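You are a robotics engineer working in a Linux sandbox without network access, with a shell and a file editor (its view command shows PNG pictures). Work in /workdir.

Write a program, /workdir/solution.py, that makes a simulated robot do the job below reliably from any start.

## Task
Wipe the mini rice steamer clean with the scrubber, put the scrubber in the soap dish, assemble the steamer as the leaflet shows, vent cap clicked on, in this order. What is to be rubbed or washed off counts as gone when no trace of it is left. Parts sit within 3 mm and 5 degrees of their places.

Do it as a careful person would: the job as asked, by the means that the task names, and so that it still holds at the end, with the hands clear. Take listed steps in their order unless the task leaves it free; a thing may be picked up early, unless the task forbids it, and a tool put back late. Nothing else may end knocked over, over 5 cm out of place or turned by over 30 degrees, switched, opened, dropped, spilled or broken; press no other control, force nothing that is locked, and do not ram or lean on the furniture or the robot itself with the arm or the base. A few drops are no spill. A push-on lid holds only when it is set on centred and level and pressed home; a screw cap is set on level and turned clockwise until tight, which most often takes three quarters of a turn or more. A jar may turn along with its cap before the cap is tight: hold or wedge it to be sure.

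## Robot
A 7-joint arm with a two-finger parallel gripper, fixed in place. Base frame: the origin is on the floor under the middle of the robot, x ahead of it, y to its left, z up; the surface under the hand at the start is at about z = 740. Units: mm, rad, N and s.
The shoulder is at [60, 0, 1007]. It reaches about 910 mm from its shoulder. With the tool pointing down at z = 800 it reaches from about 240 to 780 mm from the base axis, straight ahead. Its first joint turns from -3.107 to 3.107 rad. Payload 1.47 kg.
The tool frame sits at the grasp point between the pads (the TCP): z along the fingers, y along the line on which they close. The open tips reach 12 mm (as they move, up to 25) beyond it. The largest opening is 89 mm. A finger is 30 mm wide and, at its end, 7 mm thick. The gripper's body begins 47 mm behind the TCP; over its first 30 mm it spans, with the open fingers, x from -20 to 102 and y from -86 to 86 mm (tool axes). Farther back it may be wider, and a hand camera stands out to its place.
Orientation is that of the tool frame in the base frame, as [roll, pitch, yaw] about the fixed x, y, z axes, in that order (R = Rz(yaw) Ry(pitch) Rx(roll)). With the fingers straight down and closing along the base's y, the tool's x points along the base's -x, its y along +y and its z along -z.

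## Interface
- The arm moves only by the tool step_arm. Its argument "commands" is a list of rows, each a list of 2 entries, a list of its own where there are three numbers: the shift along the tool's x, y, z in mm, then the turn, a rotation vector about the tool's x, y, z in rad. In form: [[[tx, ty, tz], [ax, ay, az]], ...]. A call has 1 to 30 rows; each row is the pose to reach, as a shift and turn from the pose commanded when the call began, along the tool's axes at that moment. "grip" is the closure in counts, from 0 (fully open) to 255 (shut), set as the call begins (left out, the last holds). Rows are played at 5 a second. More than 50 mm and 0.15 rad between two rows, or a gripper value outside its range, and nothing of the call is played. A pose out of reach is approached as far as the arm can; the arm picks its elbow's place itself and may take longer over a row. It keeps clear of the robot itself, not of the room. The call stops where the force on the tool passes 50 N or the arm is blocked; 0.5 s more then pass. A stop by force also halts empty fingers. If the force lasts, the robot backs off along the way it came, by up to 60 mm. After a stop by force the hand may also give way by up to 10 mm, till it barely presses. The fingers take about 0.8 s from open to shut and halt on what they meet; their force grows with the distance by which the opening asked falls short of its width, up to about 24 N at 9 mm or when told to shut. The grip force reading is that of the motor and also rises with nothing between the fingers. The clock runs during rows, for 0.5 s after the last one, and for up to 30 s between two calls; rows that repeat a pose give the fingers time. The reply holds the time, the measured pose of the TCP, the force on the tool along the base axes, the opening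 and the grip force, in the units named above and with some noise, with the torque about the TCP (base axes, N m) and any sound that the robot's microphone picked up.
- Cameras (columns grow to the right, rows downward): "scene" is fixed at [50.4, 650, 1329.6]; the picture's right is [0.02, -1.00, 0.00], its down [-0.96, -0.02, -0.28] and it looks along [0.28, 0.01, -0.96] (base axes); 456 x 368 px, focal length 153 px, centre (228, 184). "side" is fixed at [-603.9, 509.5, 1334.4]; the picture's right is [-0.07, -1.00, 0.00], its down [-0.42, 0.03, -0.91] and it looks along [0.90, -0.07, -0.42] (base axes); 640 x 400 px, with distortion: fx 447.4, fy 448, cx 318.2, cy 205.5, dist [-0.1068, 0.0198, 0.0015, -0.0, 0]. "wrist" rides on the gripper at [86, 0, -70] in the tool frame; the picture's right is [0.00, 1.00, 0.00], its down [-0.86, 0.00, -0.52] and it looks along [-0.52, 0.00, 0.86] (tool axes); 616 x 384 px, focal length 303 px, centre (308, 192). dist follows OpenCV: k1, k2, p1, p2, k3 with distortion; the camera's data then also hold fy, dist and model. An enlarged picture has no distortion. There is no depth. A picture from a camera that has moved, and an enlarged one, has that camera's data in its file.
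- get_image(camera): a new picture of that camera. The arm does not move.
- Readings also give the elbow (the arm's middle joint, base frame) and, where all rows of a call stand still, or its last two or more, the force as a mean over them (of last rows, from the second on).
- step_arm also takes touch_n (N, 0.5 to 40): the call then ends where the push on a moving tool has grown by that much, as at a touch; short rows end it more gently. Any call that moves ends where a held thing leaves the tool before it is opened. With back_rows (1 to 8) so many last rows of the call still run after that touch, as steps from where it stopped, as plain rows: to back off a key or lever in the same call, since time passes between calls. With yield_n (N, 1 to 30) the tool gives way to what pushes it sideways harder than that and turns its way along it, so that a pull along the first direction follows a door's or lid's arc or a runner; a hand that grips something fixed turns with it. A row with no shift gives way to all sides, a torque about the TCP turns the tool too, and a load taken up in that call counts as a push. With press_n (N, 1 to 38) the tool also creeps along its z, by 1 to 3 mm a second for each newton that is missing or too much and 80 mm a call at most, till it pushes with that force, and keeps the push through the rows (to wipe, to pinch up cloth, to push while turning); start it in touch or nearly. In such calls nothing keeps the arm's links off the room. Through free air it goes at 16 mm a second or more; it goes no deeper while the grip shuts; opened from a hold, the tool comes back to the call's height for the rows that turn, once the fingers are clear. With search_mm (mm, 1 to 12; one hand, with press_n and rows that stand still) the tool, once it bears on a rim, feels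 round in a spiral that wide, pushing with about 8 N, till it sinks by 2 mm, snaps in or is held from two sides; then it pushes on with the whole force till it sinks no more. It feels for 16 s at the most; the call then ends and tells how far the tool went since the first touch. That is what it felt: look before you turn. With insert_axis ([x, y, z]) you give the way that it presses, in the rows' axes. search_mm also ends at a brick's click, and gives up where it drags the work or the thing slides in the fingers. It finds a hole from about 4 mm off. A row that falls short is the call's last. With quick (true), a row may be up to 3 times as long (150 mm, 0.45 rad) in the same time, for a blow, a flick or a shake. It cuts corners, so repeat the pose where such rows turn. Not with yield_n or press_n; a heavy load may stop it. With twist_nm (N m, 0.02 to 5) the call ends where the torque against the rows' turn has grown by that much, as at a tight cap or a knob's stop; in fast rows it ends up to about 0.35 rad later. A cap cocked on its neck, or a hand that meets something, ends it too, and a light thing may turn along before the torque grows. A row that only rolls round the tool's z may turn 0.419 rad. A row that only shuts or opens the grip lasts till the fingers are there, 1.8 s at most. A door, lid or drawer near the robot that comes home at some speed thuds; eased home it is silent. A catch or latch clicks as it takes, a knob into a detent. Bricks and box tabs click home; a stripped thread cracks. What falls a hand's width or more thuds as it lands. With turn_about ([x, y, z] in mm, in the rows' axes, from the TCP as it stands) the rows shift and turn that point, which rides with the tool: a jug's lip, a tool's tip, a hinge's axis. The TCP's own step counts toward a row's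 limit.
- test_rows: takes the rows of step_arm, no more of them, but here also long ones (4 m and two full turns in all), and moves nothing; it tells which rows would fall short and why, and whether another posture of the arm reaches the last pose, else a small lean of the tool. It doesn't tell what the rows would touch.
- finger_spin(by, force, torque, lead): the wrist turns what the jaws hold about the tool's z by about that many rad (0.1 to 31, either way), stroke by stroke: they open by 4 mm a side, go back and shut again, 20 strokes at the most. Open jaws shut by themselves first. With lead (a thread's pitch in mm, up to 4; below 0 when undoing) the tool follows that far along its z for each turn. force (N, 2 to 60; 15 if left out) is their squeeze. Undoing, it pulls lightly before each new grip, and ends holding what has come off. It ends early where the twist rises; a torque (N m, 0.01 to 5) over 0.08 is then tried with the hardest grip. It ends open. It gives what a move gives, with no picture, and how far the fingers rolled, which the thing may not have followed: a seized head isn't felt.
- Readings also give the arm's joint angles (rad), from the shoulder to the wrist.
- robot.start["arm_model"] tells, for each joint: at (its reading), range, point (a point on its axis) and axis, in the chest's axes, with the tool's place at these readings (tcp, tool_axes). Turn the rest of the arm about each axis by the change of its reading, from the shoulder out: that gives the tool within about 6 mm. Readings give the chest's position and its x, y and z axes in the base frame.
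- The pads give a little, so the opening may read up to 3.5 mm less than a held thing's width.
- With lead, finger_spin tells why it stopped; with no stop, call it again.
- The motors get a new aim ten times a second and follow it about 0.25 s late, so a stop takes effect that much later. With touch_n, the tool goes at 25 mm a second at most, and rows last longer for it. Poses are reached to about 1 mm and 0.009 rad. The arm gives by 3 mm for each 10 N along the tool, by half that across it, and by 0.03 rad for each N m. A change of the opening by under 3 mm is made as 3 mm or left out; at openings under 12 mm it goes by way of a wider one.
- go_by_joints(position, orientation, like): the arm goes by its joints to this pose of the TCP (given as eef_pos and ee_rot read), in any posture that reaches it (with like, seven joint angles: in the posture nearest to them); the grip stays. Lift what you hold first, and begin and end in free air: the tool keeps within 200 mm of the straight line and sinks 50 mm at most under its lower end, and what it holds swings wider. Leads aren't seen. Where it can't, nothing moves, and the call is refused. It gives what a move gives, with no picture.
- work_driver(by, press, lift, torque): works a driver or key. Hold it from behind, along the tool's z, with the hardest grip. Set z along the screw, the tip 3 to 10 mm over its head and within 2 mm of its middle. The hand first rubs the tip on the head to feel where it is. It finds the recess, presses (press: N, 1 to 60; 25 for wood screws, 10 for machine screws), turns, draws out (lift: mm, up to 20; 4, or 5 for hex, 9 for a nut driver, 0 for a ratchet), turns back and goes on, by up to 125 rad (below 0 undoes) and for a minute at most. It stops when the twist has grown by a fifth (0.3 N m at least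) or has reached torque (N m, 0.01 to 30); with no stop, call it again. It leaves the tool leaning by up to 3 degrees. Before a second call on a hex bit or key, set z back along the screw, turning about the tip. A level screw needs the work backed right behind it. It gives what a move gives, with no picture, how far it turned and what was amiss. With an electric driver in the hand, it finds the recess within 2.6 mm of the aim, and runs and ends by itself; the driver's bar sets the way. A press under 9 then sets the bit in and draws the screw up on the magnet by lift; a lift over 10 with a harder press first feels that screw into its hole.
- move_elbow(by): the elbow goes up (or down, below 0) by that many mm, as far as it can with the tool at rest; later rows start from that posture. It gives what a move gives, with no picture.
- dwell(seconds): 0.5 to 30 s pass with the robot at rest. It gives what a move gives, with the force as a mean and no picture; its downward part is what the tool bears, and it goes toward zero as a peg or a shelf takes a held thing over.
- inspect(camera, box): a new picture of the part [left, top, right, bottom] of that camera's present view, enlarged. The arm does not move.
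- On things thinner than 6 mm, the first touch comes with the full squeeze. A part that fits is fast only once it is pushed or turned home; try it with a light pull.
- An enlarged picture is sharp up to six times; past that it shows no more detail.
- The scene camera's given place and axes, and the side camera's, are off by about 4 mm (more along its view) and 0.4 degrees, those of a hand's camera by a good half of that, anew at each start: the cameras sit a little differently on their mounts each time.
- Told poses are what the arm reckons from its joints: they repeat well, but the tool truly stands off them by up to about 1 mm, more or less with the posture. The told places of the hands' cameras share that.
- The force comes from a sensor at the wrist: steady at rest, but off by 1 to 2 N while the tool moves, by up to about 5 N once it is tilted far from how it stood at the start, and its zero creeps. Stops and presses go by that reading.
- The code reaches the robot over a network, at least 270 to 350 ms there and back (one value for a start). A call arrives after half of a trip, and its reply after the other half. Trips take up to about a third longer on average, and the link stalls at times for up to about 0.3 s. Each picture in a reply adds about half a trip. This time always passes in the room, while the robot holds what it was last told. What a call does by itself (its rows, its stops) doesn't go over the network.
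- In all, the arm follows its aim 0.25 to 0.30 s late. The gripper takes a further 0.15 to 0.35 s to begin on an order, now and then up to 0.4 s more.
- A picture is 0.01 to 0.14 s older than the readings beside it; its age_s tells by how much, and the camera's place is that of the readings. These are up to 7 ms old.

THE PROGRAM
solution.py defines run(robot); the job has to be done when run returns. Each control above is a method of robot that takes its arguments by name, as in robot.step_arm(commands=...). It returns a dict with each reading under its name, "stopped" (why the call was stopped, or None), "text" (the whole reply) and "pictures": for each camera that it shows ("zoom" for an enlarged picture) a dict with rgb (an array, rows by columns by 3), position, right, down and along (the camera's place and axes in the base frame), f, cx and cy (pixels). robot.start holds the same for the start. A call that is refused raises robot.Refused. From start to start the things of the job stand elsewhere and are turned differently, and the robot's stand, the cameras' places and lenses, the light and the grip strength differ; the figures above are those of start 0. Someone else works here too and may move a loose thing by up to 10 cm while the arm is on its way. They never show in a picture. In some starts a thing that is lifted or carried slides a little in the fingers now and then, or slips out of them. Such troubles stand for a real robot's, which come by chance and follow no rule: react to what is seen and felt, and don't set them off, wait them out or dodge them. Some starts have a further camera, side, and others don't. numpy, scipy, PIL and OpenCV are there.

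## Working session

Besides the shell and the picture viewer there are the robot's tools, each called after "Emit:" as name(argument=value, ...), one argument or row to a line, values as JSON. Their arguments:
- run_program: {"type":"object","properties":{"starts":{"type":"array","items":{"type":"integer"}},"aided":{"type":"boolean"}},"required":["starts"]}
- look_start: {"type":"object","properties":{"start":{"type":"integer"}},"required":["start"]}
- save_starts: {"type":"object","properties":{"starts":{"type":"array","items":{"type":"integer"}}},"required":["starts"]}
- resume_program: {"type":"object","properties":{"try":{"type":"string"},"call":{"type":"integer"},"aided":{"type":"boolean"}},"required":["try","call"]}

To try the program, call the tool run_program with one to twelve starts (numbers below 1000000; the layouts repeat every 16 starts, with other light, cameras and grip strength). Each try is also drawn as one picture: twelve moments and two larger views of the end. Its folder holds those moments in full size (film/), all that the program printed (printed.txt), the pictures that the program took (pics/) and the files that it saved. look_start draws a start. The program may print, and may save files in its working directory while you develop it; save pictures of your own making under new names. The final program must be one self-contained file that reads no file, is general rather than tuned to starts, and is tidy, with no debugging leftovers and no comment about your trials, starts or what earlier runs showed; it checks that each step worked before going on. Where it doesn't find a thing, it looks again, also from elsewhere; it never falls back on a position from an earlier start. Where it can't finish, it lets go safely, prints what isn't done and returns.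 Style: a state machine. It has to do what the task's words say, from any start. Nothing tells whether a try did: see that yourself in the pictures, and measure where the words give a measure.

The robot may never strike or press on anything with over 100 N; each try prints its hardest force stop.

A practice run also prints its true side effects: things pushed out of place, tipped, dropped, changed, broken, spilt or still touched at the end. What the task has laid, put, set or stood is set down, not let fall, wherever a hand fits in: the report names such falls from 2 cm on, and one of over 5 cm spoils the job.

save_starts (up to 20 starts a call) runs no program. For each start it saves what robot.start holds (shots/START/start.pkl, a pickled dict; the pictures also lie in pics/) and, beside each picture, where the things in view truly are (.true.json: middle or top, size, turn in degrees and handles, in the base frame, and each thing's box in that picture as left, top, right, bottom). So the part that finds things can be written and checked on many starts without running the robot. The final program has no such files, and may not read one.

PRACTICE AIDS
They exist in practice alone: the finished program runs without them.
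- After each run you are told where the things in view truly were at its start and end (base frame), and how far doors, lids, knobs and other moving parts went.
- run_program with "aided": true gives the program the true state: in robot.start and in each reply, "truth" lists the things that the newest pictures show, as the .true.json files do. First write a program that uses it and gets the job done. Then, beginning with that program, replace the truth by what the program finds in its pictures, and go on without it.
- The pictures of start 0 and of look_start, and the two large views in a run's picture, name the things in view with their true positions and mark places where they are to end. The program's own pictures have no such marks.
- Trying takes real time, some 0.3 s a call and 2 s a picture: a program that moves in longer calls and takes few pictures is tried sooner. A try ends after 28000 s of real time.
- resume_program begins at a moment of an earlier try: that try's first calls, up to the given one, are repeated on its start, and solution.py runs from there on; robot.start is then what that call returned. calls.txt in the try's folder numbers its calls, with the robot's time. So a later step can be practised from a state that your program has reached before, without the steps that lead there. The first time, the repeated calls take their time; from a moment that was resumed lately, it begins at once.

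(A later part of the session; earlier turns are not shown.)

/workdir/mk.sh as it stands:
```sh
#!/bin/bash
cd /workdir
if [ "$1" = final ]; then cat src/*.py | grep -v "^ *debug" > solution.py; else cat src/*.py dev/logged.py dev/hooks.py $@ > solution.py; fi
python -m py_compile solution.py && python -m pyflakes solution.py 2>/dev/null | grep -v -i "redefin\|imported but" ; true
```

```bash
cd /workdir && cat src/20_shapes.py
```

```text
# ---------------------------------------------------------------------------------------
# The shapes of the things. Each has its origin in the middle of its foot, z up.
# ---------------------------------------------------------------------------------------

def circle(radius, z, at=(0, 0)):
    angles = np.linspace(0, 2 * PI, 72 if radius > 30 else 36, endpoint=False)
    return np.c_[at[0] + radius * np.cos(angles), at[1] + radius * np.sin(angles),
                 np.full(len(angles), z)]


def lathe(*profile, at=(0, 0)):
    """The points of a round body, from its (radius, z) pairs."""
    return np.vstack([circle(radius, z, at) for radius, z in profile])


def rectangle(x0, x1, y0, y1, z):
    return np.array([[x0, y0, z], [x1, y0, z], [x1, y1, z], [x0, y1, z]], float)


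def block(x0, x1, y0, y1, z0, z1):
    return np.vstack([rectangle(x0, x1, y0, y1, z0), rectangle(x0, x1, y0, y1, z1)])


def rounded(half_x, half_y, radius, z):
    points = circle(radius, z)
    quadrant = np.sign(np.roll(points, -1, 0) + points)[:, :2]
    points[:, :2] += quadrant * [half_x - radius, half_y - radius]
    return points


def slab(half_outline, thickness):
    """A flat upright piece, from the (y, z) pairs of half of its outline."""
    return np.array([[x * thickness / 2, side * y, z] for y, z in half_outline
                     for side in (1, -1) for x in (1, -1)])


def ball(centre, radius):
    rings = [(radius * np.cos(a), radius * np.sin(a)) for a in np.radians(range(-75, 90, 30))]
    return lathe(*rings)[::3] + centre


class Solid:
    """A convex body. If opaque it hides what lies behind it; if outlined its outline shows."""

    def __init__(self, *points, outlined=True, opaque=True):
        points = np.vstack(points)
        hull = ConvexHull(points)
        self.points, self.faces = points[hull.vertices], points[hull.simplices]
        self.planes = np.unique(hull.equations.round(4), axis=0)
        self.outlined, self.opaque = outlined, opaque

    def hides(self, points, eye, margin):
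        """Which points cannot be seen from eye, with the body grown by margin."""
        if not self.opaque:
            return np.zeros(len(points), bool)
        a = points @ self.planes[:, :3].T + self.planes[:, 3] - margin
        b = self.planes[:, :3] @ eye + self.planes[:, 3] - margin
        t = a / np.where(np.abs(a - b) < 1e-9, 1e-9, a - b)
        enter = np.where(a > b, t, 0).max(axis=1)
        leave = np.where(a < b, t, 1).min(axis=1)
        return np.maximum(enter, 0) < np.minimum(leave, 1)

    def distances(self, points):
        return (points @ self.planes[:, :3].T + self.planes[:, 3]).max(axis=1)

    def skin(self):
        """Points all over the surface, some 6 mm apart."""
        a, b, c = self.faces.transpose(1, 0, 2)
        areas = np.linalg.norm(np.cross(b - a, c - a), axis=1) / 2
        chance = np.random.default_rng(0)
        chosen = chance.choice(len(areas), int(areas.sum() / 36), p=areas / areas.sum())
        weights = chance.dirichlet(np.ones(3), len(chosen))
        return np.vstack([self.points, np.einsum('nk,nkx->nx', weights, self.faces[chosen])])


def bulk(*points):
    """A body whose outline is too soft or too faint to go by."""
    return Solid(*points, outlined=False)


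def wall(inner, outer, z0, z1):
    """A ring wall, in convex pieces."""
    rings = [circle(radius, z)[::6] for radius in (inner / np.cos(PI / 12), outer) for z in (z0, z1)]
    return [bulk(*[ring[[i - 1, i]] for ring in rings]) for i in range(12)]


class Rim:
    """A sharp closed edge. With a window, it shows only through that other loop; with near,
    only on the side toward the camera. bright is 1 or -1 where its inner side is the brighter
    or the darker one."""

    def __init__(self, points, bright=0, window=None, near=False):
        self.points, self.bright, self.window, self.near = points, bright, window, near


class Shape:
    """spots: for each colour, points that show it. symmetry: how often the shape repeats in a
    turn (0: round). shade: what a change of brightness counts at its edges, beside one of hue.
    hollow: the radius of the opening in its top. rests: the turns about its y with which it
    can rest on the table, the usual one first."""

    def __init__(self, name, solids, rims=(), spots=None, symmetry=0, shade=0.5, hollow=0, rests=(0,)):
        self.name, self.solids, self.rims, self.hollow = name, solids, rims, hollow
        self.spots = {colour: np.array(points, float) for colour, points in (spots or {}).items()}
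        self.symmetry, self.shade = symmetry, shade
        self.points = np.vstack([solid.points for solid in solids])
        self.radius = np.hypot(self.points[:, 0], self.points[:, 1]).max()
        self.height = self.points[:, 2].max()
        self.size = max(self.radius, self.height / 2)
        self.middle = UP * self.height / 2
        self.rests = [pose(turn=(0, angle, 0)) @ pose(-self.middle) for angle in rests]
        self.rests = [raised(rest, -apply(rest, self.points)[:, 2].min()) for rest in self.rests]

    def skin(self):
        points = np.vstack([solid.skin() for solid in self.solids if solid.opaque])
        return points[np.hypot(points[:, 0], points[:, 1]) >= self.hollow]


DECK_Z, PLATE_Z = 120.5, 45.2
WELL_RADIUS, PLATE_RADIUS = 69.5, 55.8

# The steamer's x points to the pocket for the drip cup, its y to the fork for the lid's tab.
STEAMER = Shape(
    'steamer',
    [bulk(lathe((80, 6), (91, 30), (91, DECK_Z - 1))),
     bulk(block(89, 124.3, -29.8, 29.8, 55.5, 78.7)),
     bulk(block(-30, 30, -99, -85, 25, 85)),
     Solid(block(-118.5, -94, -19.5, 19.5, 53.3, 55.5)),
     Solid(block(-102.3, -98.9, -10.8, 10.8, 55.5, 87.9), rectangle(-101.5, -100.5, -6.2, 6.2, 96.1)),
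     bulk(block(-18.5, -13, 93.3, 106, 112, 138)), bulk(block(13, 18.5, 93.3, 106, 112, 138))],
    [Rim(circle(WELL_RADIUS, DECK_Z), -1), Rim(circle(91.7, 126.1)),
     Rim(rectangle(-18.5, -15.9, 93.3, 106, 143.2), 1), Rim(rectangle(15.9, 18.5, 93.3, 106, 143.2), 1),
     Rim(rectangle(94.1, 121.7, -27, 27, 78.7), -1), Rim(rectangle(85, 124.3, -29.8, 29.8, 78.7), 1)],
    {'cream': circle(79, DECK_Z)[::6], 'dark': circle(64, DECK_Z)[::6]},
    symmetry=1, shade=0.8, hollow=WELL_RADIUS)

SCRUBBER = Shape(
    'scrubber',
    [Solid(lathe((8, 86.5), (11.8, 91.9), (11.8, 124.6), (8.1, 129.3))),
     Solid(lathe((8, 26), (8, 87.5))),
     Solid(lathe((22.7, 0), (22.9, 13), (22.9, 18.7), (8, 30)))],
    spots={'green': [(0, 0, z) for z in (35, 65, 100, 115, 128)]}, shade=0.25)

DISH = Shape(
    'soap dish', [Solid(rounded(52.5, 32.1, 16.5, 0), rounded(55, 35.1, 16.5, 12.4))],
    spots={'yellow': [(x, y, 6) for x in (-40, 0, 40) for y in (-20, 20)]}, symmetry=2, shade=0.2)

POT = Shape(
    'pot', [bulk(lathe((58, 0), (67, 9), (67, 84))), Solid(lathe((73.6, 84.1), (73.6, 86.4)))],
    [Rim(circle(64.8, 86.4), -1)],
    {'dark': lathe((69, 86.4), (50, 86.4), (25, 86.4))[::9]}, shade=0.8, hollow=64.8)

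BASKET = Shape(
    'basket', [Solid(lathe((72.8, 31.9), (72.8, 34.4))), bulk(lathe((50, 0), (62, 32)))],
    [Rim(circle(60.4, 34.4), -1), Rim(circle(7.9, 34.4), 1)],
    {'white': np.vstack([circle(66.5, 34.4)[::6], [(0, 0, 34.4)]])}, shade=0.8, hollow=60.4)

RING = Shape(
    'sealing ring',
    [Solid(lathe((83.7, 0), (85.4, 1.7), (85.4, 14.4), (83.7, 16.1)), opaque=False),
     *wall(77, 84.5, 1, 15)],
    [Rim(circle(76.2, 14), window=circle(76.3, 1.8)), Rim(circle(76.2, 1.8), window=circle(76.3, 14))],
    {'orange': circle(80.8, 14)[::6]}, shade=0.2)

# The lid's y points to its tab.
SOCKET, HANDLE_Y = (0, 41.9), -16.4
LID = Shape(
    'lid',
    [Solid(lathe((92, 5.2), (91.7, 15.5), (89, 20.2), (82, 24), (70, 27), (40, 30.5), (5, 31.5))),
     Solid(block(-11.6, 11.6, 88, 105.2, 5.8, 12.8)),
     Solid(*[ball((side * x, HANDLE_Y, z), 6.8) for x, z in ((24, 56.5), (31, 49), (34.5, 32))
             for side in (1, -1)]),
     bulk(lathe((14.3, 28), (14.3, 40.3), at=SOCKET))],
    [Rim(circle(11.5, 40.6, SOCKET), -1), Rim(circle(14.3, 40.6, SOCKET), 1)],
    {'cream': lathe((80, 24), (58, 28))[::6]}, symmetry=1, shade=0.7)

VALVE = Shape(
    'valve', [Solid(lathe((7.8, 0), (9.22, 1.4), (9.22, 19.3), (7.9, 20.6)))],
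    spots={'red': [(0, 0, 10), (3, 0, 18), (-3, 0, 18)]}, shade=0.2)

CAP = Shape(
    'vent cap', [Solid(lathe((18.9, 0), (18.9, 26.6)))], [Rim(circle(18.9, 26.6))],
    {'grey': circle(15, 26.6)[::6]})

CUP = Shape(
    'drip cup', [Solid(rounded(11.3, 25.1, 4.4, 1), rounded(10, 23, 4.4, 0), rounded(12.9, 25.8, 4.4, 47.8))],
    [Rim(rounded(11.2, 24.1, 2.7, 47.8), -1, near=True), Rim(rounded(12.8, 25.7, 4.4, 47.8), 1, near=True)],
    spots={'teal': [(0, y, z) for y in (-16, 0, 16) for z in (15, 32)]}, symmetry=2, shade=0.3)

# The holder's x points to its channel, which takes the steamer's rail.
HOLDER = Shape(
    'paddle holder',
    [Solid(block(-11.7, 3.15, -29.8, 29.8, 0.2, 54.9)),
     bulk(block(3.15, 11.1, 12.2, 14.9, 0.2, 54.9)), Solid(block(8.3, 11.1, 5.5, 14.9, 0.2, 54.9)),
     bulk(block(3.15, 11.1, -14.9, -12.2, 0.2, 54.9)), Solid(block(8.3, 11.1, -14.9, -5.5, 0.2, 54.9))],
    [Rim(rectangle(-8.7, 0.4, -27, 27, 54.9), -1), Rim(rectangle(-11.7, 3.15, -29.8, 29.8, 54.9), 1, near=True),
     Rim(rectangle(8.3, 11.1, 5.5, 14.9, 54.9), 1, near=True),
     Rim(rectangle(8.3, 11.1, -14.9, -5.5, 54.9), 1, near=True)],
    {'slate': [(-4, y, z) for y in (-20, 0, 20) for z in (30, 52)]}, symmetry=1, shade=0.7)

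# The paddle stands on the tip of its blade, as it does in the holder.
PADDLE = Shape(
    'paddle',
    [Solid(slab([(13.7, 0.5), (17.6, 2.3), (21.3, 5.8), (24.7, 10), (24.7, 57.6), (8, 74.6)], 4.9)),
     Solid(slab([(8, 71.9), (9.7, 151.6), (8.2, 156.6), (4.7, 159.6)], 9.5),
           slab([(6.2, 71.9), (7.9, 149.8), (6.4, 154.8), (2.9, 157.8)], 13.2))],
    spots={'white': [(0, 0, 15), (0, 14, 35), (0, -14, 35)] + [(0, 0, z) for z in (55, 90, 120, 148)]},
    symmetry=2, rests=[PI / 2])


def fingertip(gap):
    """How far the fingers reach beyond the TCP at an opening."""
    return 25 - 13 * (max(gap - 15, 0) / 74) ** 2.3


@functools.cache
def hand(gap, whole=True):
    """The gripper in the tool's frame, or its fingers alone."""
    tip, y = fingertip(gap), gap / 2
    knuckle_y, knuckle_z = 53 + 0.39 * gap, -35 - 0.38 * gap
    solids = []
    for side in ([1, 1, 1], [1, -1, 1]):
        solids += [
            bulk(block(-15, 15, y, y + 6.5, tip - 42, tip) * side),
            bulk(rectangle(-15, 15, y + 1, y + 12.5, tip - 10) * side,
                 rectangle(-15, 15, y + 1, y + 14, tip - 30) * side),
            bulk(rectangle(-15, 15, y + 1, y + 14, tip - 30) * side,
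                 block(-15, 15, y + 2, y + 22, tip - 50, tip - 38) * side),
            bulk(rectangle(-9, 9, y + 2, y + 22, tip - 38) * side, rectangle(-9, 9, 20, 50, -75) * side,
                 block(-9, 9, knuckle_y - 5, knuckle_y, knuckle_z - 8, knuckle_z + 5) * side)]
    if whole:
        solids += [bulk(rectangle(-24, 24, -51, 51, -47), block(-45, 45, -60, 60, -260, -160)),
                   bulk(block(-54, -25, -18, 18, -122, -80)),
                   bulk(block(72, 108, -14, 14, -100, -60), rectangle(30, 40, -5, 5, -130))]
    return Shape('hand', solids)
```

```bash
cd /workdir && cat src/30_vision.py; cat dev/dg.py
```

```text
# ---------------------------------------------------------------------------------------
# Seeing: a shape's edges are projected into a picture and drawn onto the edges there.
# ---------------------------------------------------------------------------------------

# log(red / green), log(blue / green), the spread round them, the least and most brightness
COLOURS = {
    'green': (-0.65, -0.52, 0.35, 30, 999), 'yellow': (0.16, -0.90, 0.35, 70, 999),
    'orange': (0.64, -0.45, 0.38, 60, 999), 'red': (0.95, -0.04, 0.42, 45, 999),
    'teal': (-0.40, 0.18, 0.17, 45, 200), 'cream': (0.04, -0.15, 0.09, 115, 999),
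    'white': (0.00, -0.06, 0.08, 110, 999), 'grey': (-0.04, 0.01, 0.12, 55, 190),
    'slate': (-0.04, 0.02, 0.16, 15, 190), 'dark': (0.00, -0.03, 0.20, 0, 105),
    'blue': (-0.38, 0.46, 0.22, 35, 999), 'wood': (0.15, -0.32, 0.13, 45, 999)}


def hues(rgb):
    log = np.log(rgb + 5)
    return np.stack([log[..., 0] - log[..., 1], log[..., 2] - log[..., 1]], axis=-1)


def likeness(rgb, colour):
    """From 0 to 1: how well each pixel matches the named colour."""
    red, blue, spread, dimmest, brightest = COLOURS[colour]
    away = np.linalg.norm(hues(rgb) - np.float32([red, blue]), axis=-1) / spread
    value = rgb.max(axis=-1)
    return np.clip(2.2 - 1.7 * away, 0, 1) * (value >= dimmest) * (value <= brightest)


def white_balance(rgb):
    """Gains for red, green and blue that give the table its usual colour."""
    rgb = cv2.blur(rgb.astype(np.float32), (5, 5))
    seen, wood = hues(rgb)[rgb.max(axis=-1) > 50], np.array(COLOURS['wood'][:2])
    found = wood
    for within in (0.22, 0.12, 0.08):
        near = np.linalg.norm(seen - found, axis=1) < within
        if near.mean() > 0.05:
            found = np.median(seen[near], axis=0)
    red, blue = np.exp(wood - found)
    return np.float32([red, 1, blue])


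class View:
    """A picture, its camera's pose, and the (shape, pose) pairs known to be in the way."""

    def __init__(self, picture, camera, gains=1.0, screens=()):
        self.rgb = cv2.GaussianBlur(picture['rgb'].astype(np.float32), (0, 0), 0.8) * gains
        self.camera, self.screens = camera, list(screens)
        self.focal = picture['f']
        self.centre = np.array([picture['cx'], picture['cy']]) - 0.5

    def project(self, points):
        local = apply(inverse(self.camera), points)
        depth = np.maximum(local[..., 2], 1.0)
        return local[..., :2] / depth[..., None] * self.focal + self.centre, depth

    def on_plane(self, pixels, z):
        rays = np.c_[(np.atleast_2d(pixels) - self.centre) / self.focal,
                     np.ones(len(np.atleast_2d(pixels)))] @ self.camera[:3, :3].T
        eye = self.camera[:3, 3]
        return eye + rays * ((z - eye[2]) / np.minimum(rays[:, 2:], -1e-3))

    def shows(self, points, margin=1.5):
        pixels, depth = self.project(points)
        seen = (depth > 25) & (pixels > 3).all(1) & (pixels < np.array(self.rgb.shape[1::-1]) - 4).all(1)
        for shape, where in self.screens:
            local = inverse(where)
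            for solid in shape.solids:
                seen &= ~solid.hides(apply(local, points), apply(local, self.camera[:3, 3]), margin)
        return seen

    def sample(self, pixels, image=None):
        pixels = pixels.astype(np.float32)
        return cv2.remap(self.rgb if image is None else image, pixels[..., 0], pixels[..., 1],
                         cv2.INTER_LINEAR, borderMode=cv2.BORDER_REPLICATE)


def channels(rgb, shade):
    """Brightness, red against green and blue against both."""
    return rgb @ np.array([[shade / 3, 0.7, -0.35], [shade / 3, -0.7, -0.35],
                           [shade / 3, 0, 0.7]], np.float32)


def along_loop(loop, spacing):
    """Evenly spaced points on a closed line, and its direction at each."""
    steps = np.roll(loop, -1, 0) - loop
    lengths = np.linalg.norm(steps, axis=1)
    ends = np.cumsum(lengths)
    count = max(16, int(ends[-1] / spacing))
    at = (np.arange(count) + 0.5) * ends[-1] / count
    i = np.searchsorted(ends, at)
    directions = unit(steps[i])
    return loop[i] + directions * (at - ends[i] + lengths[i])[:, None], directions


def inside(polygon, pixels):
    polygon = polygon.astype(np.float32)
    return np.array([cv2.pointPolygonTest(polygon, (float(u), float(v)), False) >= 0
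                     for u, v in pixels])


def edges(shape, where, view, spacing=None):
    """The shape's edge points that the view should show, their directions and their signs."""
    spacing = spacing or shape.size / 18
    eye = apply(inverse(where), view.camera[:3, 3])
    parts = []
    for solid in shape.solids:
        pixels, depth = view.project(apply(where, solid.points))
        if solid.outlined and depth.min() > 5:
            order = cv2.convexHull(pixels.astype(np.float32), returnPoints=False)[:, 0]
            parts.append((*along_loop(solid.points[order], spacing), Rim(None)))
    parts += [(*along_loop(rim.points, spacing), rim) for rim in shape.rims]
    found = [np.zeros((0, 7))]
    for points, directions, rim in parts:
        if rim.window is None:
            seen = np.ones(len(points), bool)
            for solid in shape.solids:
                seen &= ~solid.hides(points, eye, -0.35)
        else:
            seen = inside(view.project(apply(where, rim.window))[0],
                          view.project(apply(where, points))[0])
        if rim.near:
            seen &= (np.cross(directions, UP) * unit(eye - points)).sum(axis=1) > 0.05
        found.append(np.c_[points, directions, np.full(len(points), rim.bright)][seen])
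    found = np.vstack(found)
    found = found[view.shows(apply(where, found[:, :3]))]
    return found[:, :3], found[:, 3:6], found[:, 6]


def normals_in(view, where, points, directions):
    """The pixels of edge points, their depths, and the normals that point out of a rim."""
    pixels, depth = view.project(apply(where, points))
    tangents = unit(view.project(apply(where, points + 0.1 * directions))[0] - pixels)
    return pixels, depth, tangents[:, ::-1] * [-1, 1]


def match(shape, where, view, reach):
    """Finds the picture's edge within reach of each of the shape's edge points.
    Gives the points, the pixels found, the normals, and which were found at all."""
    points, directions, bright = edges(shape, where, view)
    if len(points) < 8:
        return np.zeros((0, 3)), np.zeros((0, 2)), np.zeros((0, 2)), np.zeros(0, bool)
    pixels, depth, normals = normals_in(view, where, points, directions)
    span = max(2.5, reach * view.focal / np.median(depth))
    offsets = np.arange(-np.ceil(span) - 1.5, np.ceil(span) + 1.6, 0.5)
    across = pixels[:, None] + normals[:, None] * offsets[:, None]
    aside = normals[:, None, ::-1] * [1, -1]
    profile = channels(sum(view.sample(across + k * aside) for k in (-1.5, 0, 1.5)) / 3, shape.shade)
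    slope = (profile[:, 4:] - profile[:, :-4]) / 2
    strength = np.linalg.norm(slope, axis=2) * (slope[..., 0] * bright[:, None] <= 0)
    before, here, after = strength[:, :-2], strength[:, 1:-1], strength[:, 2:]
    offsets = offsets[3:-3]
    worth = np.sqrt(here) * ((here > before) & (here >= after) & (here > 2.0)) \
        * np.exp(-0.7 * (offsets / span) ** 2)
    pick = (np.arange(len(points)), worth.argmax(axis=1))
    a, b, c = before[pick], here[pick], after[pick]
    offset = offsets[pick[1]] + 0.25 * (a - c) / np.minimum(a - 2 * b + c, -1e-6)
    found = worth[pick] > 0
    return points, pixels + normals * np.where(found, offset, 0)[:, None], normals, found


class Fit:
    """A pose with the share of the edge points that agree with it, and their number."""

    def __init__(self, where, share, count):
        self.pose, self.share, self.count = where, share, count

    def good(self, share=0.6):
        return self.share >= share and self.count >= 25


def misses(view, where, points, targets, normals):
    """How far each point lies from its edge, in mm at the point."""
    pixels, depth = view.project(apply(where, points))
    return ((pixels - targets) * normals).sum(1) * depth / view.focal


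def all_misses(views, where, matches):
    return np.concatenate([misses(view, where, points[found], targets[found], normals[found])
                           for view, (points, targets, normals, found) in zip(views, matches)])


def adjust(residuals, spread, start, scale, worth=60):
    """Robust least squares for parameters that are expected within spread of zero.
    The residuals count as that many independent ones at most."""
    x, free = start.copy(), np.flatnonzero(spread)
    for _ in range(4):
        r = residuals(x)
        J = np.stack([(residuals(x + 1e-3 * spread * (np.arange(len(x)) == i)) - r) / 1e-3
                      for i in free], axis=1)
        weights = min(1, worth / max(len(r), 1)) / (scale ** 2 * (1 + (r / scale) ** 2) ** 2)
        x[free] -= spread[free] * np.linalg.solve(
            (J.T * weights) @ J + np.eye(len(free)), (J.T * weights) @ r + x[free] / spread[free])
    return x


def fit(shape, guess, views, spread, reach, pivot=None):
    """Refines a pose. spread: how far it may shift along and turn about the pivot's axes."""
    pivot = upright(apply(guess, shape.middle)) if pivot is None else pivot
    rest, spread = inverse(pivot) @ guess, np.array(spread, float)

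    def placed(x):
        return pivot @ pose(x[:3], x[3:]) @ rest

    x = np.zeros(6)
    for within in [r for r in (reach, reach, reach / 2, reach / 4) if r > 1.2] + [1.2, 0.8]:
        matches = [match(shape, placed(x), view, within) for view in views]
        x = adjust(lambda y: all_misses(views, placed(y), matches), spread, x, max(0.35, within / 2.5))
    count = sum(len(m[0]) for m in matches)
    grain = max(np.linalg.norm(view.camera[:3, 3] - placed(x)[:3, 3]) / view.focal for view in views)
    agreeing = (np.abs(all_misses(views, placed(x), matches)) < 0.4 + 0.7 * grain).sum()
    return Fit(placed(x), agreeing / max(count, 1), count)


def turned(shape, where, yaw):
    """The pose turned about the vertical through the shape's middle."""
    middle = apply(where, shape.middle)
    return upright(middle, yaw) @ shifted(where, -middle)


def scan(shape, guesses, view, reach, plane=((1, 0, 0), (0, 1, 0))):
    """Shifts each guess to the best place within reach in a plane; the best of them first."""
    pixel = view.project(apply(guesses[0], shape.middle))[1] / view.focal
    step = max(reach / 8, pixel, 1.0)
    image = cv2.GaussianBlur(channels(view.rgb, shape.shade), (0, 0), 0.6 * step / pixel)
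    slopes = [cv2.Sobel(image, cv2.CV_32F, *axis) * (step / pixel / 8) for axis in ((1, 0), (0, 1))]
    grid = np.arange(-(reach // step), reach // step + 1) * step
    shifts = np.stack(np.meshgrid(grid, grid), axis=-1).reshape(-1, 2) @ np.array(plane, float)
    ranked = []
    for where in guesses:
        points, directions, _ = edges(shape, where, view, min(shape.size / 9, 5))
        if len(points) < 8:
            ranked.append((-np.inf, where))
            continue
        normals = normals_in(view, where, points, directions)[2].astype(np.float32)
        pixels = view.project(apply(where, points) + shifts[:, None])[0]
        du, dv = (view.sample(pixels, s) for s in slopes)
        nu, nv = normals[:, :1], normals[:, 1:]
        across = np.linalg.norm(du * nu + dv * nv, axis=2)
        along = np.linalg.norm(du * nv - dv * nu, axis=2)
        scores = (np.tanh(np.maximum(across - along, 0) / 10) - 0.25).sum(axis=1)
        ranked.append((scores.max(), shifted(where, shifts[scores.argmax()])))
    return [where for _, where in sorted(ranked, key=lambda pair: -pair[0])]


def colour_share(shape, where, view):
    """How well the shape's spots show their colours."""
    share = 1.0
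    for colour, spots in shape.spots.items():
        spots = apply(where, spots)
        spots = spots[view.shows(spots, 0)]
        share *= likeness(view.sample(view.project(spots)[0][None]), colour).mean() if len(spots) else 0
    return share


def candidates(shape, rest, view, z):
    """Places at height z where the colours are those of the shape, with bare ground round it."""
    height, width = view.rgb.shape[:2]
    corners = view.on_plane([(0, 0), (width, 0), (0, height), (width, height)], z)
    low = np.maximum(corners.min(axis=0), view.camera[:3, 3] - 600)
    high = np.minimum(corners.max(axis=0), view.camera[:3, 3] + 600)
    grid = np.stack(np.meshgrid(np.arange(low[0], high[0], 4), np.arange(low[1], high[1], 4), [z]),
                    axis=-1).reshape(-1, 3)
    images = {colour: likeness(view.rgb, colour).astype(np.float32)
              for colour in (*shape.spots, 'wood', 'blue')}
    ground = np.maximum(images['wood'], images['blue'])

    def shown(image, places, offsets):
        pixels = view.project(places[:, None] + offsets)[0]
        within = ((pixels > 0) & (pixels < [width, height])).all(axis=2)
        return within * np.vstack([view.sample(pixels[i:i + 30000], image)
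                                   for i in range(0, len(pixels), 30000)])

    points = apply(rest, shape.points)
    sides = circle(1, 0)[::3]
    outline = points[(points @ sides.T).argmax(axis=0)] * [1, 1, 0] + 7 * sides
    found = [np.zeros((0, 5))]
    for yaw in np.arange(24) * PI / 12 if shape.radius < 85 and not looks_round(shape, rest) else [0]:
        turn, places, scores = upright((0, 0, 0), yaw), grid, np.ones(len(grid))
        for colour, spots in shape.spots.items():
            if len(places):
                scores = scores * shown(images[colour], places, apply(turn @ rest, spots)).mean(axis=1)
                places, scores = places[scores > 0.45], scores[scores > 0.45]
        if len(places):
            bare = np.maximum(*[shown(ground, places, apply(turn, outline) + UP * level_z)
                                for level_z in (0, points[:, 2].max())])
            found.append(np.c_[scores ** 2 * bare.mean(axis=1), places, np.full(len(places), yaw)])
    found, best = np.vstack(found), []
    while len(best) < 3 and len(found) and found[:, 0].max() > 0.15:
        _, *place, yaw = found[found[:, 0].argmax()]
        best.append(upright(place, yaw) @ rest)
        found = found[np.linalg.norm(found[:, 1:4] - place, axis=1) > max(shape.size, 25)]
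    return best


def looks_round(shape, rest):
    return shape.symmetry == 0 and tilt_of(rest) < 0.1


def share_in_view(shape, where, view):
    return view.shows(apply(where, shape.skin[::5]), 0).mean()


def best_fit(shape, starts, view, spread, pivot=None):
    """The best of the fits from several first guesses."""
    fits = [fit(shape, where, [view], spread, 3, pivot) for where in starts]
    if not any(found.good(0.85) for found in fits):
        fits += [fit(shape, found.pose, [view], spread, 7, pivot) for found in fits]
    return max(fits, key=lambda found: (found.share - 0.3) * found.count ** 0.5)


def fit_resting(shape, guess, view, reach):
    """Fits a shape that rests as the guess does, within reach of it but turned any way."""
    spread = (8, 8, 2.5, 0, 0, 0)
    if looks_round(shape, guess):
        return best_fit(shape, scan(shape, [guess], view, reach), view, spread)
    count = 36 if shape.size < 60 else 90
    if shape.radius > 85:  # round but for small marks, so its middle can be found first
        guess = best_fit(shape, scan(shape, [guess], view, reach), view, spread).pose
        reach, count = 0, 120
    starts = []
    for where in scan(shape, [turned(shape, guess, 2 * PI * k / count) for k in range(count)], view, reach):
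        if len(starts) < 3 and all(angle_between(where, other) > 0.5 for other in starts):
            starts.append(where)
    return best_fit(shape, starts, view, spread[:5] + (0.15,))


def detect(shape, rest, view, z):
    """The fits of a shape that rests in that way at about height z, anywhere in the view."""
    fits = [fit_resting(shape, guess, view, 10) for guess in candidates(shape, rest, view, z)]
    return [found for found in fits if found.good(0.7) and colour_share(shape, found.pose, view) > 0.6
            and share_in_view(shape, found.pose, view) > 0.85]


# digest of runs: troubles, slides, slips, final checks
import sys,glob,re,numpy as np
for pat in sys.argv[1:]:
  for d in sorted(glob.glob(f'/workdir/runs/{pat}*')):
    out=[]; st=''; chk={}; last=None
    for l in open(d+'/log.txt'):
        if l.startswith('=='): st=l[3:].strip()
        m=re.match(r'\s+(\d+) \d+s \w+ .*?\[([-\d., ]+)\] F',l)
        if m: call=m[1]; last=m[2]
        if 'left the tool' in l: out.append(f'  SLIP {st} @{call} [{last}]')
        elif l.startswith('!!'): out.append(f'  {st} @{call}: {l[3:].strip()[:110]}')
        elif 'REFUSED' in l or 'go_by_joints' in l: out.append(f'  gbj{"-refused" if "REFUSED" in l else ""} {st} @{call}')
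        elif 'heard' in l and 'snap' not in l: out.append(f'  {l[l.index("heard"):].strip()[:30]} {st} @{call}')
        m=re.match(r'FIT (\d+)_measure_held_(\w+) ([\d.]+) n(\d+) .* d \[(.*?)\] \[(.*?)\]',l)
        if m:
            v=np.array(m[5].split(),float); a=np.array(m[6].split(),float)
            if np.linalg.norm(v)>2.8 or np.linalg.norm(a)>3 or float(m[3])<.7: out.append(f'  held {m[2]} #{m[1]} {m[3]} {v} {a}')
        m=re.match(r'FIT (\d+)_measure_base_(\w+) ([\d.]+) n(\d+) .* d \[(.*?)\] \[(.*?)\]',l)
        if m and (float(m[3])<.65 or np.linalg.norm(np.array(m[5].split(),float))>2.5): out.append(f'  base {m[2]} #{m[1]} {m[3]} [{m[5]}] {st}')
        m=re.match(r'## (.*) short by (.*)',l)
        if m: chk[m[1]]=m[2]
        m=re.match(r'## (.*) away (\S+) \[.*\] \[(.*)\] (\S+)',l)
        if m: chk[m[1]]=chk.get(m[1],'')+'/%s/%.0f°'%(m[2],np.linalg.norm(np.array(m[3].split(),float)))+('' if float(m[4])>.8 else '/'+m[4])
    print(d.split('/')[-1],' '.join(k.split()[-1][:3]+':'+v for k,v in chk.items())); print('\n'.join(out))
```

```bash
cd /workdir && ./mk.sh && tail -3 solution.py
```

```text
    else:
        JOB=Job(R); JOB.run()
def debug(*a): log('##',JOB.part.shape.name if JOB.part else '',*a)
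```

Emit:
run_program(
  starts=[16,27,30,17,18,19],
  aided=true,
)

```text
start 16: the program ran to its end; ended at 784 s after 411 calls; force stops 0; side effects: none; picture: runs/020_start16/film.png
truly, at the start (base frame, mm): scrubber middle [350.0, 709.0, 809.0], turned 135.0 degrees; mini rice steamer middle [396.0, 485.0, 812.0], turned -40.0 degrees; wand dish top [257.0, 344.0, 744.0], turned -133.0 degrees; mini steamer pot middle [151.0, 579.0, 787.0], turned 135.0 degrees; steam basket middle [561.0, 122.0, 761.0], turned 134.0 degrees; sealing ring middle [619.0, 320.0, 752.0], turned -46.0 degrees; mini steamer lid middle [205.0, 767.0, 776.0], turned 73.0 degrees; steam valve middle [76.0, 702.0, 754.0], turned 135.0 degrees; drip cup middle [332.0, 267.0, 764.0], turned -31.0 degrees; paddle holder middle [23.0, 644.0, 771.0], turned 30.0 degrees; mini rice paddle middle [722.0, 217.0, 750.0], turned 84.0 degrees; vent cap middle [508.0, 238.0, 757.0], turned 134.0 degrees
truly, at the end (base frame, mm): scrubber middle [257.0, 345.0, 809.0], turned -163.0 degrees; mini rice steamer middle [396.0, 485.0, 812.0], turned -40.0 degrees; wand dish top [257.0, 344.0, 744.0], turned -133.0 degrees; mini steamer pot middle [392.0, 487.0, 829.0], turned 65.0 degrees; steam basket middle [393.0, 487.0, 858.0], turned 167.0 degrees; sealing ring middle [392.0, 486.0, 870.0], turned -11.0 degrees; mini steamer lid middle [398.0, 491.0, 903.0], turned -40.0 degrees; steam valve middle [421.0, 519.0, 911.0], turned 95.0 degrees; drip cup middle [476.0, 418.0, 824.0], turned -40.0 degrees; paddle holder middle [311.0, 555.0, 823.0], turned -40.0 degrees; mini rice paddle middle [307.0, 558.0, 880.0], turned -40.0 degrees; vent cap middle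 [420.0, 518.0, 915.0], turned 170.0 degrees; dish tray middle [180.0, 685.0, 746.0], turned -45.0 degrees; soap dish middle [257.0, 344.0, 747.0], turned -133.0 degrees; leaflet middle [684.0, 663.0, 873.0], turned -33.0 degrees
The steamer is clean and assembled.

start 27: the program ran to its end; ended at 867 s after 457 calls; force stops 0; side effects: none; picture: runs/020_start27/film.png
truly, at the start (base frame, mm): scrubber middle [276.0, 641.0, 809.0], turned 135.0 degrees; mini rice steamer middle [341.0, 451.0, 812.0], turned -43.0 degrees; wand dish top [197.0, 342.0, 744.0], turned 125.0 degrees; mini steamer pot middle [78.0, 509.0, 787.0], turned 135.0 degrees; steam basket middle [508.0, 49.0, 761.0], turned -116.0 degrees; sealing ring middle [566.0, 271.0, 752.0], turned 135.0 degrees; mini steamer lid middle [130.0, 697.0, 776.0], turned 73.0 degrees; steam valve middle [2.0, 631.0, 754.0], turned 135.0 degrees; drip cup middle [298.0, 226.0, 764.0], turned -142.0 degrees; paddle holder middle [-51.0, 573.0, 771.0], turned 30.0 degrees; mini rice paddle middle [666.0, 172.0, 750.0], turned 84.0 degrees; vent cap middle [382.0, 128.0, 757.0], turned 40.0 degrees
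truly, at the end (base frame, mm): scrubber middle [197.0, 342.0, 809.0], turned -174.0 degrees; mini rice steamer middle [341.0, 451.0, 812.0], turned -43.0 degrees; wand dish top [197.0, 342.0, 744.0], turned 125.0 degrees; mini steamer pot middle [338.0, 453.0, 829.0], turned 47.0 degrees; steam basket middle [339.0, 452.0, 858.0], turned -54.0 degrees; sealing ring middle [338.0, 453.0, 870.0], turned 167.0 degrees; mini steamer lid middle [343.0, 457.0, 903.0], turned -43.0 degrees; steam valve middle [367.0, 483.0, 911.0], turned 123.0 degrees; drip cup middle [417.0, 379.0, 824.0], turned 137.0 degrees; paddle holder middle [260.0, 525.0, 823.0], turned -44.0 degrees; mini rice paddle middle [257.0, 529.0, 880.0], turned -44.0 degrees; vent cap middle [367.0, 483.0, 916.0], turned 87.0 degrees; dish tray middle [106.0, 615.0, 746.0], turned -45.0 degrees; soap dish middle [197.0, 342.0, 747.0], turned 125.0 degrees; leaflet middle [537.0, 712.0, 873.0], turned -42.0 degrees
pick (sealing ring): the sealing ring is no longer where it was
place (vent cap): it does not go into its place
pick (paddle holder): the paddle holder is no longer where it was
The steamer is clean and assembled.

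start 30: the program ran to its end; ended at 779 s after 402 calls; force stops 0; side effects: none; picture: runs/020_start30/film.png
truly, at the start (base frame, mm): scrubber middle [331.0, 682.0, 809.0], turned 131.0 degrees; mini rice steamer middle [388.0, 474.0, 812.0], turned -45.0 degrees; wand dish top [242.0, 351.0, 744.0], turned -121.0 degrees; mini steamer pot middle [124.0, 565.0, 787.0], turned 131.0 degrees; steam basket middle [546.0, 97.0, 761.0], turned 135.0 degrees; sealing ring middle [606.0, 293.0, 752.0], turned 135.0 degrees; mini steamer lid middle [190.0, 749.0, 776.0], turned 69.0 degrees; steam valve middle [58.0, 693.0, 754.0], turned 131.0 degrees; drip cup middle [332.0, 263.0, 764.0], turned 86.0 degrees; paddle holder middle [0.0, 639.0, 771.0], turned 26.0 degrees; mini rice paddle middle [706.0, 195.0, 750.0], turned 84.0 degrees; vent cap middle [491.0, 212.0, 757.0], turned 135.0 degrees; soap dish middle [242.0, 351.0, 747.0], turned -121.0 degrees
truly, at the end (base frame, mm): scrubber middle [240.0, 352.0, 809.0], turned -177.0 degrees; mini rice steamer middle [388.0, 474.0, 812.0], turned -45.0 degrees; wand dish top [242.0, 351.0, 744.0], turned -121.0 degrees; mini steamer pot middle [385.0, 476.0, 829.0], turned 41.0 degrees; steam basket middle [384.0, 478.0, 858.0], turned -180.0 degrees; sealing ring middle [386.0, 475.0, 870.0], turned 166.0 degrees; mini steamer lid middle [391.0, 480.0, 903.0], turned -45.0 degrees; steam valve middle [416.0, 505.0, 911.0], turned 102.0 degrees; drip cup middle [462.0, 399.0, 824.0], turned -45.0 degrees; paddle holder middle [311.0, 551.0, 823.0], turned -45.0 degrees; mini rice paddle middle [307.0, 554.0, 880.0], turned -45.0 degrees; vent cap middle [415.0, 504.0, 915.0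], turned 166.0 degrees; dish tray middle [160.0, 669.0, 746.0], turned -49.0 degrees; soap dish middle [242.0, 351.0, 747.0], turned -121.0 degrees; leaflet middle [569.0, 746.0, 873.0], turned -49.0 degrees
place (paddle holder): it does not go into its place
The steamer is clean and assembled.

start 17: the program ran to its end; ended at 770 s after 388 calls; force stops 0; side effects: none; picture: runs/020_start17/film.png
truly, at the start (base frame, mm): scrubber middle [549.0, 252.0, 809.0], turned 85.0 degrees; mini rice steamer middle [470.0, 65.0, 812.0], turned -90.0 degrees; wand dish top [277.0, 95.0, 744.0], turned 52.0 degrees; mini steamer pot middle [322.0, 321.0, 787.0], turned 85.0 degrees; steam basket middle [330.0, -294.0, 761.0], turned 90.0 degrees; sealing ring middle [511.0, -198.0, 752.0], turned 90.0 degrees; mini steamer lid middle [500.0, 401.0, 776.0], turned 23.0 degrees; steam valve middle [368.0, 457.0, 754.0], turned 85.0 degrees; drip cup middle [286.0, -38.0, 764.0], turned -147.0 degrees; paddle holder middle [289.0, 461.0, 771.0], turned -20.0 degrees; mini rice paddle middle [511.0, -338.0, 750.0], turned 39.0 degrees; vent cap middle [373.0, -174.0, 757.0], turned 90.0 degrees
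truly, at the end (base frame, mm): scrubber middle [278.0, 95.0, 809.0], turned 127.0 degrees; mini rice steamer middle [470.0, 65.0, 812.0], turned -90.0 degrees; wand dish top [277.0, 95.0, 744.0], turned 52.0 degrees; mini steamer pot middle [468.0, 67.0, 829.0], turned -22.0 degrees; steam basket middle [470.0, 68.0, 858.0], turned 150.0 degrees; sealing ring middle [470.0, 68.0, 870.0], turned 134.0 degrees; mini steamer lid middle [476.0, 68.0, 903.0], turned -91.0 degrees; steam valve middle [512.0, 67.0, 911.0], turned 69.0 degrees; drip cup middle [468.0, -40.0, 824.0], turned -90.0 degrees; paddle holder middle [470.0, 175.0, 823.0], turned -90.0 degrees; mini rice paddle middle [470.0, 180.0, 880.0], turned -90.0 degrees; vent cap middle [511.0, 67.0, 915.0], turned 132.0 degrees; dish tray middle [422.0, 367.0, 746.0], turned -95.0 degrees; soap dish middle [277.0, 95.0, 747.0], turned 52.0 degrees; leaflet middle [773.0, 1.0, 873.0], turned -83.0 degrees
The steamer is clean and assembled.

start 18: the program ran to its end; ended at 774 s after 402 calls; force stops 0; side effects: none; picture: runs/020_start18/film.png
truly, at the start (base frame, mm): scrubber middle [598.0, 208.0, 809.0], turned 90.0 degrees; mini rice steamer middle [522.0, 12.0, 812.0], turned -97.0 degrees; wand dish top [335.0, 10.0, 744.0], turned -90.0 degrees; mini steamer pot middle [365.0, 255.0, 787.0], turned 90.0 degrees; steam basket middle [374.0, -355.0, 761.0], turned 90.0 degrees; sealing ring middle [555.0, -260.0, 752.0], turned 90.0 degrees; mini steamer lid middle [535.0, 351.0, 776.0], turned 28.0 degrees; steam valve middle [398.0, 395.0, 754.0], turned 90.0 degrees; drip cup middle [328.0, -125.0, 764.0], turned 18.0 degrees; paddle holder middle [319.0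, 392.0, 771.0], turned -15.0 degrees; mini rice paddle middle [554.0, -400.0, 750.0], turned 39.0 degrees; vent cap middle [417.0, -235.0, 757.0], turned 90.0 degrees; soap dish middle [335.0, 10.0, 747.0], turned -90.0 degrees
truly, at the end (base frame, mm): scrubber middle [335.0, 10.0, 809.0], turned -44.0 degrees; mini rice steamer middle [522.0, 12.0, 812.0], turned -97.0 degrees; wand dish top [335.0, 10.0, 744.0], turned -90.0 degrees; mini steamer pot middle [522.0, 14.0, 829.0], turned -7.0 degrees; steam basket middle [523.0, 14.0, 858.0], turned 142.0 degrees; sealing ring middle [521.0, 16.0, 870.0], turned 128.0 degrees; mini steamer lid middle [528.0, 14.0, 903.0], turned -97.0 degrees; steam valve middle [564.0, 10.0, 911.0], turned 53.0 degrees; drip cup middle [509.0, -92.0, 824.0], turned -97.0 degrees; paddle holder middle [534.0, 121.0, 823.0], turned -97.0 degrees; mini rice paddle middle [535.0, 126.0, 880.0], turned -97.0 degrees; vent cap middle [563.0, 9.0, 915.0], turned 128.0 degrees; dish tray middle [460.0, 310.0, 746.0], turned -90.0 degrees; leaflet middle [838.0, 123.0, 873.0], turned -75.0 degrees; soap dish middle [335.0, 10.0, 747.0], turned -90.0 degrees
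pick (basket): the basket is no longer where it was
The steamer is clean and assembled.

start 19: the program ran to its end; ended at 786 s after 393 calls; force stops 0; side effects: none; picture: runs/020_start19/film.png
truly, at the start (base frame, mm): scrubber middle [369.0, 650.0, 809.0], turned 137.0 degrees; mini rice steamer middle [424.0, 438.0, 812.0], turned -45.0 degrees; wand dish top [304.0, 305.0, 744.0], turned 162.0 degrees; mini steamer pot middle [176.0, 511.0, 787.0], turned 137.0 degrees; steam basket middle [580.0, 64.0, 761.0], turned 133.0 degrees; sealing ring middle [649.0, 257.0, 752.0], turned 133.0 degrees; mini steamer lid middle [221.0, 701.0, 776.0], turned 75.0 degrees; steam valve middle [96.0, 630.0, 754.0], turned 137.0 degrees; drip cup middle [400.0, 228.0, 764.0], turned -140.0 degrees; paddle holder middle [45.0, 570.0, 771.0], turned 32.0 degrees; mini rice paddle middle [743.0, 153.0, 750.0], turned 81.0 degrees; vent cap middle [481.0, 131.0, 757.0], turned -14.0 degrees; soap dish middle [304.0, 305.0, 747.0], turned 162.0 degrees
truly, at the end (base frame, mm): scrubber middle [304.0, 305.0, 809.0], turned -150.0 degrees; mini rice steamer middle [424.0, 438.0, 812.0], turned -45.0 degrees; wand dish top [305.0, 305.0, 744.0], turned 162.0 degrees; mini steamer pot middle [421.0, 441.0, 829.0], turned 63.0 degrees; steam basket middle [423.0, 441.0, 858.0], turned 178.0 degrees; sealing ring middle [422.0, 441.0, 870.0], turned 163.0 degrees; mini steamer lid middle [427.0, 445.0, 903.0], turned -45.0 degrees; steam valve middle [451.0, 470.0, 911.0], turned 92.0 degrees; drip cup middle [498.0, 364.0, 824.0], turned 135.0 degrees; paddle holder middle [347.0, 516.0, 823.0], turned -46.0 degrees; mini rice paddle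 middle [344.0, 519.0, 880.0], turned -45.0 degrees; vent cap middle [452.0, 470.0, 915.0], turned 31.0 degrees; dish tray middle [200.0, 618.0, 746.0], turned -43.0 degrees; soap dish middle [305.0, 305.0, 747.0], turned 162.0 degrees; leaflet middle [677.0, 740.0, 873.0], turned -43.0 degrees
The steamer is clean and assembled.
```

```bash
cd /workdir && python dev/dg.py 020 | grep -v "0.00 \[0. 0. 0.\] place lid"
```

```text
020_start16 scr:2.0/1.1,-0.2/0° pot:8.9/1.1,-0.3/0° bas:0.6/0.6,0.5/0° rin:5.1/1.1,0.5/0° lid:0.1/1.0,0.4/0° val:-0.7/1.1,-1.0/1° cap:1.1 cup:0.3/0.8,0.1/1° hol:-0.6/0.6,-0.7/0° pad:-0.6/1.2,0.2/0°
  gbj survey  call 0 @31
  gbj pick paddle holder call 304 @309
  held holder #081 0.95 [-0.1  0.1  4.3] [-0.1  1.  -0. ]
  held holder #082 0.89 [ 0.3 -0.   3.3] [-0.1  0.8 -0.1]
  gbj pick paddle call 338 @342
020_start17 scr:-1.7/0.7,-0.5/0° pot:9.4/0.7,0.3/0° bas:0.3/1.0,0.5/0° rin:4.1/0.5,0.2/0° lid:0.2/0.9,0.1/1° val:0.3/0.7,-0.2/0° cap:1.1 cup:0.1/0.6,-0.1/1° hol:-0.7/0.4,-0.7/0° pad:-0.3/1.0,0.2/0°
  gbj survey  call 0 @17
  held scrubber #018 0.88 [-0.9 -0.   7.4] [-0.   0.3 -0. ]
  gbj pick pot call 92 @96
  held ring #042 1.00 [-0.5 -0.4  7.8] [ 4.9  0.3 -0.1]
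020_start18 scr:-3.5/0.9,-2.2/0° pot:9.2/0.5,-0.1/0° bas:0.7/0.3,0.4/0° rin:5.8/1.4,0.5/0° lid:1.2/0.2,0.7/0° val:0.3/0.6,-0.7/0° cap:1.1 cup:0.2/0.2,-0.1/1° hol:-0.9/0.6,-0.6/0° pad:-0.4/0.7,0.5/0°
  gbj survey  call 0 @4
  gbj survey  call 0 @20
  base dish #017 0.60 [-1.8 -1.3 -0.4] place scrubber call 79
  gbj pick pot call 95 @100
  pick basket call 127 @135: Trouble('the basket is no longer where it was')
  gbj search basket call 138 @141
020_start19 scr:0.1/0.9,1.1/0° pot:10.0/0.8,0.6/0° bas:0.4/0.2,0.2/0° rin:5.7/1.1,0.3/0° lid:0.5/0.4,0.3/0° val:0.4/1.0,-0.2/0° cap:1.3 cup:-0.1/0.5,-0.1/1° hol:-0.8/1.2,-0.8/0° pad:0.1/1.0,-0.2/0°
  gbj survey  call 0 @14
  gbj pick valve call 214 @217
020_start27 scr:-2.4/0.8,-1.4/0° pot:9.7/0.8,0.3/0° bas:0.4/0.3,0.5/0° rin:5.3/1.0,0.4/0° lid:0.8/0.3,0.4/0° val:0.2/0.3,-0.2/0° cap:1.0 cup:0.3/0.1,0.2/1° hol:-0.4/0.2,-0.6/0° pad:-0.4/1.2,0.5/0°
  gbj survey  call 0 @6
  gbj survey  call 0 @33
  gbj survey  call 0 @37
  pick sealing ring call 165 @173: Trouble('the sealing ring is no longer where it was')
  place vent cap call 273 @283: Trouble('it does not go into its place')
  gbj pick paddle holder call 335 @340
  pick paddle holder call 335 @342: Trouble('the paddle holder is no longer where it was')
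  gbj place paddle call 421 @425
020_start30 scr:-0.3/1.9,-1.9/0° pot:9.4/1.8,0.2/0° bas:0.4/0.6,0.2/0° rin:4.8/0.9,0.3/0° lid:0.8/0.2,0.5/0° val:0.4/0.3,-0.0/0° cap:1.3 cup:0.4/0.2,0.2/1° hol:-0.9/0.5,-0.8/0° pad:-0.2/0.8,0.7/0°
  gbj survey  call 0 @6
  gbj place pot call 107 @109
  gbj pick paddle holder call 293 @298
  place paddle holder call 308 @318: Trouble('it does not go into its place')
  held holder #085 0.95 [-0.3 -0.   5.8] [ 0.   0.3 -0.2]
  gbj pick paddle call 333 @337
  gbj place paddle call 370 @374
```

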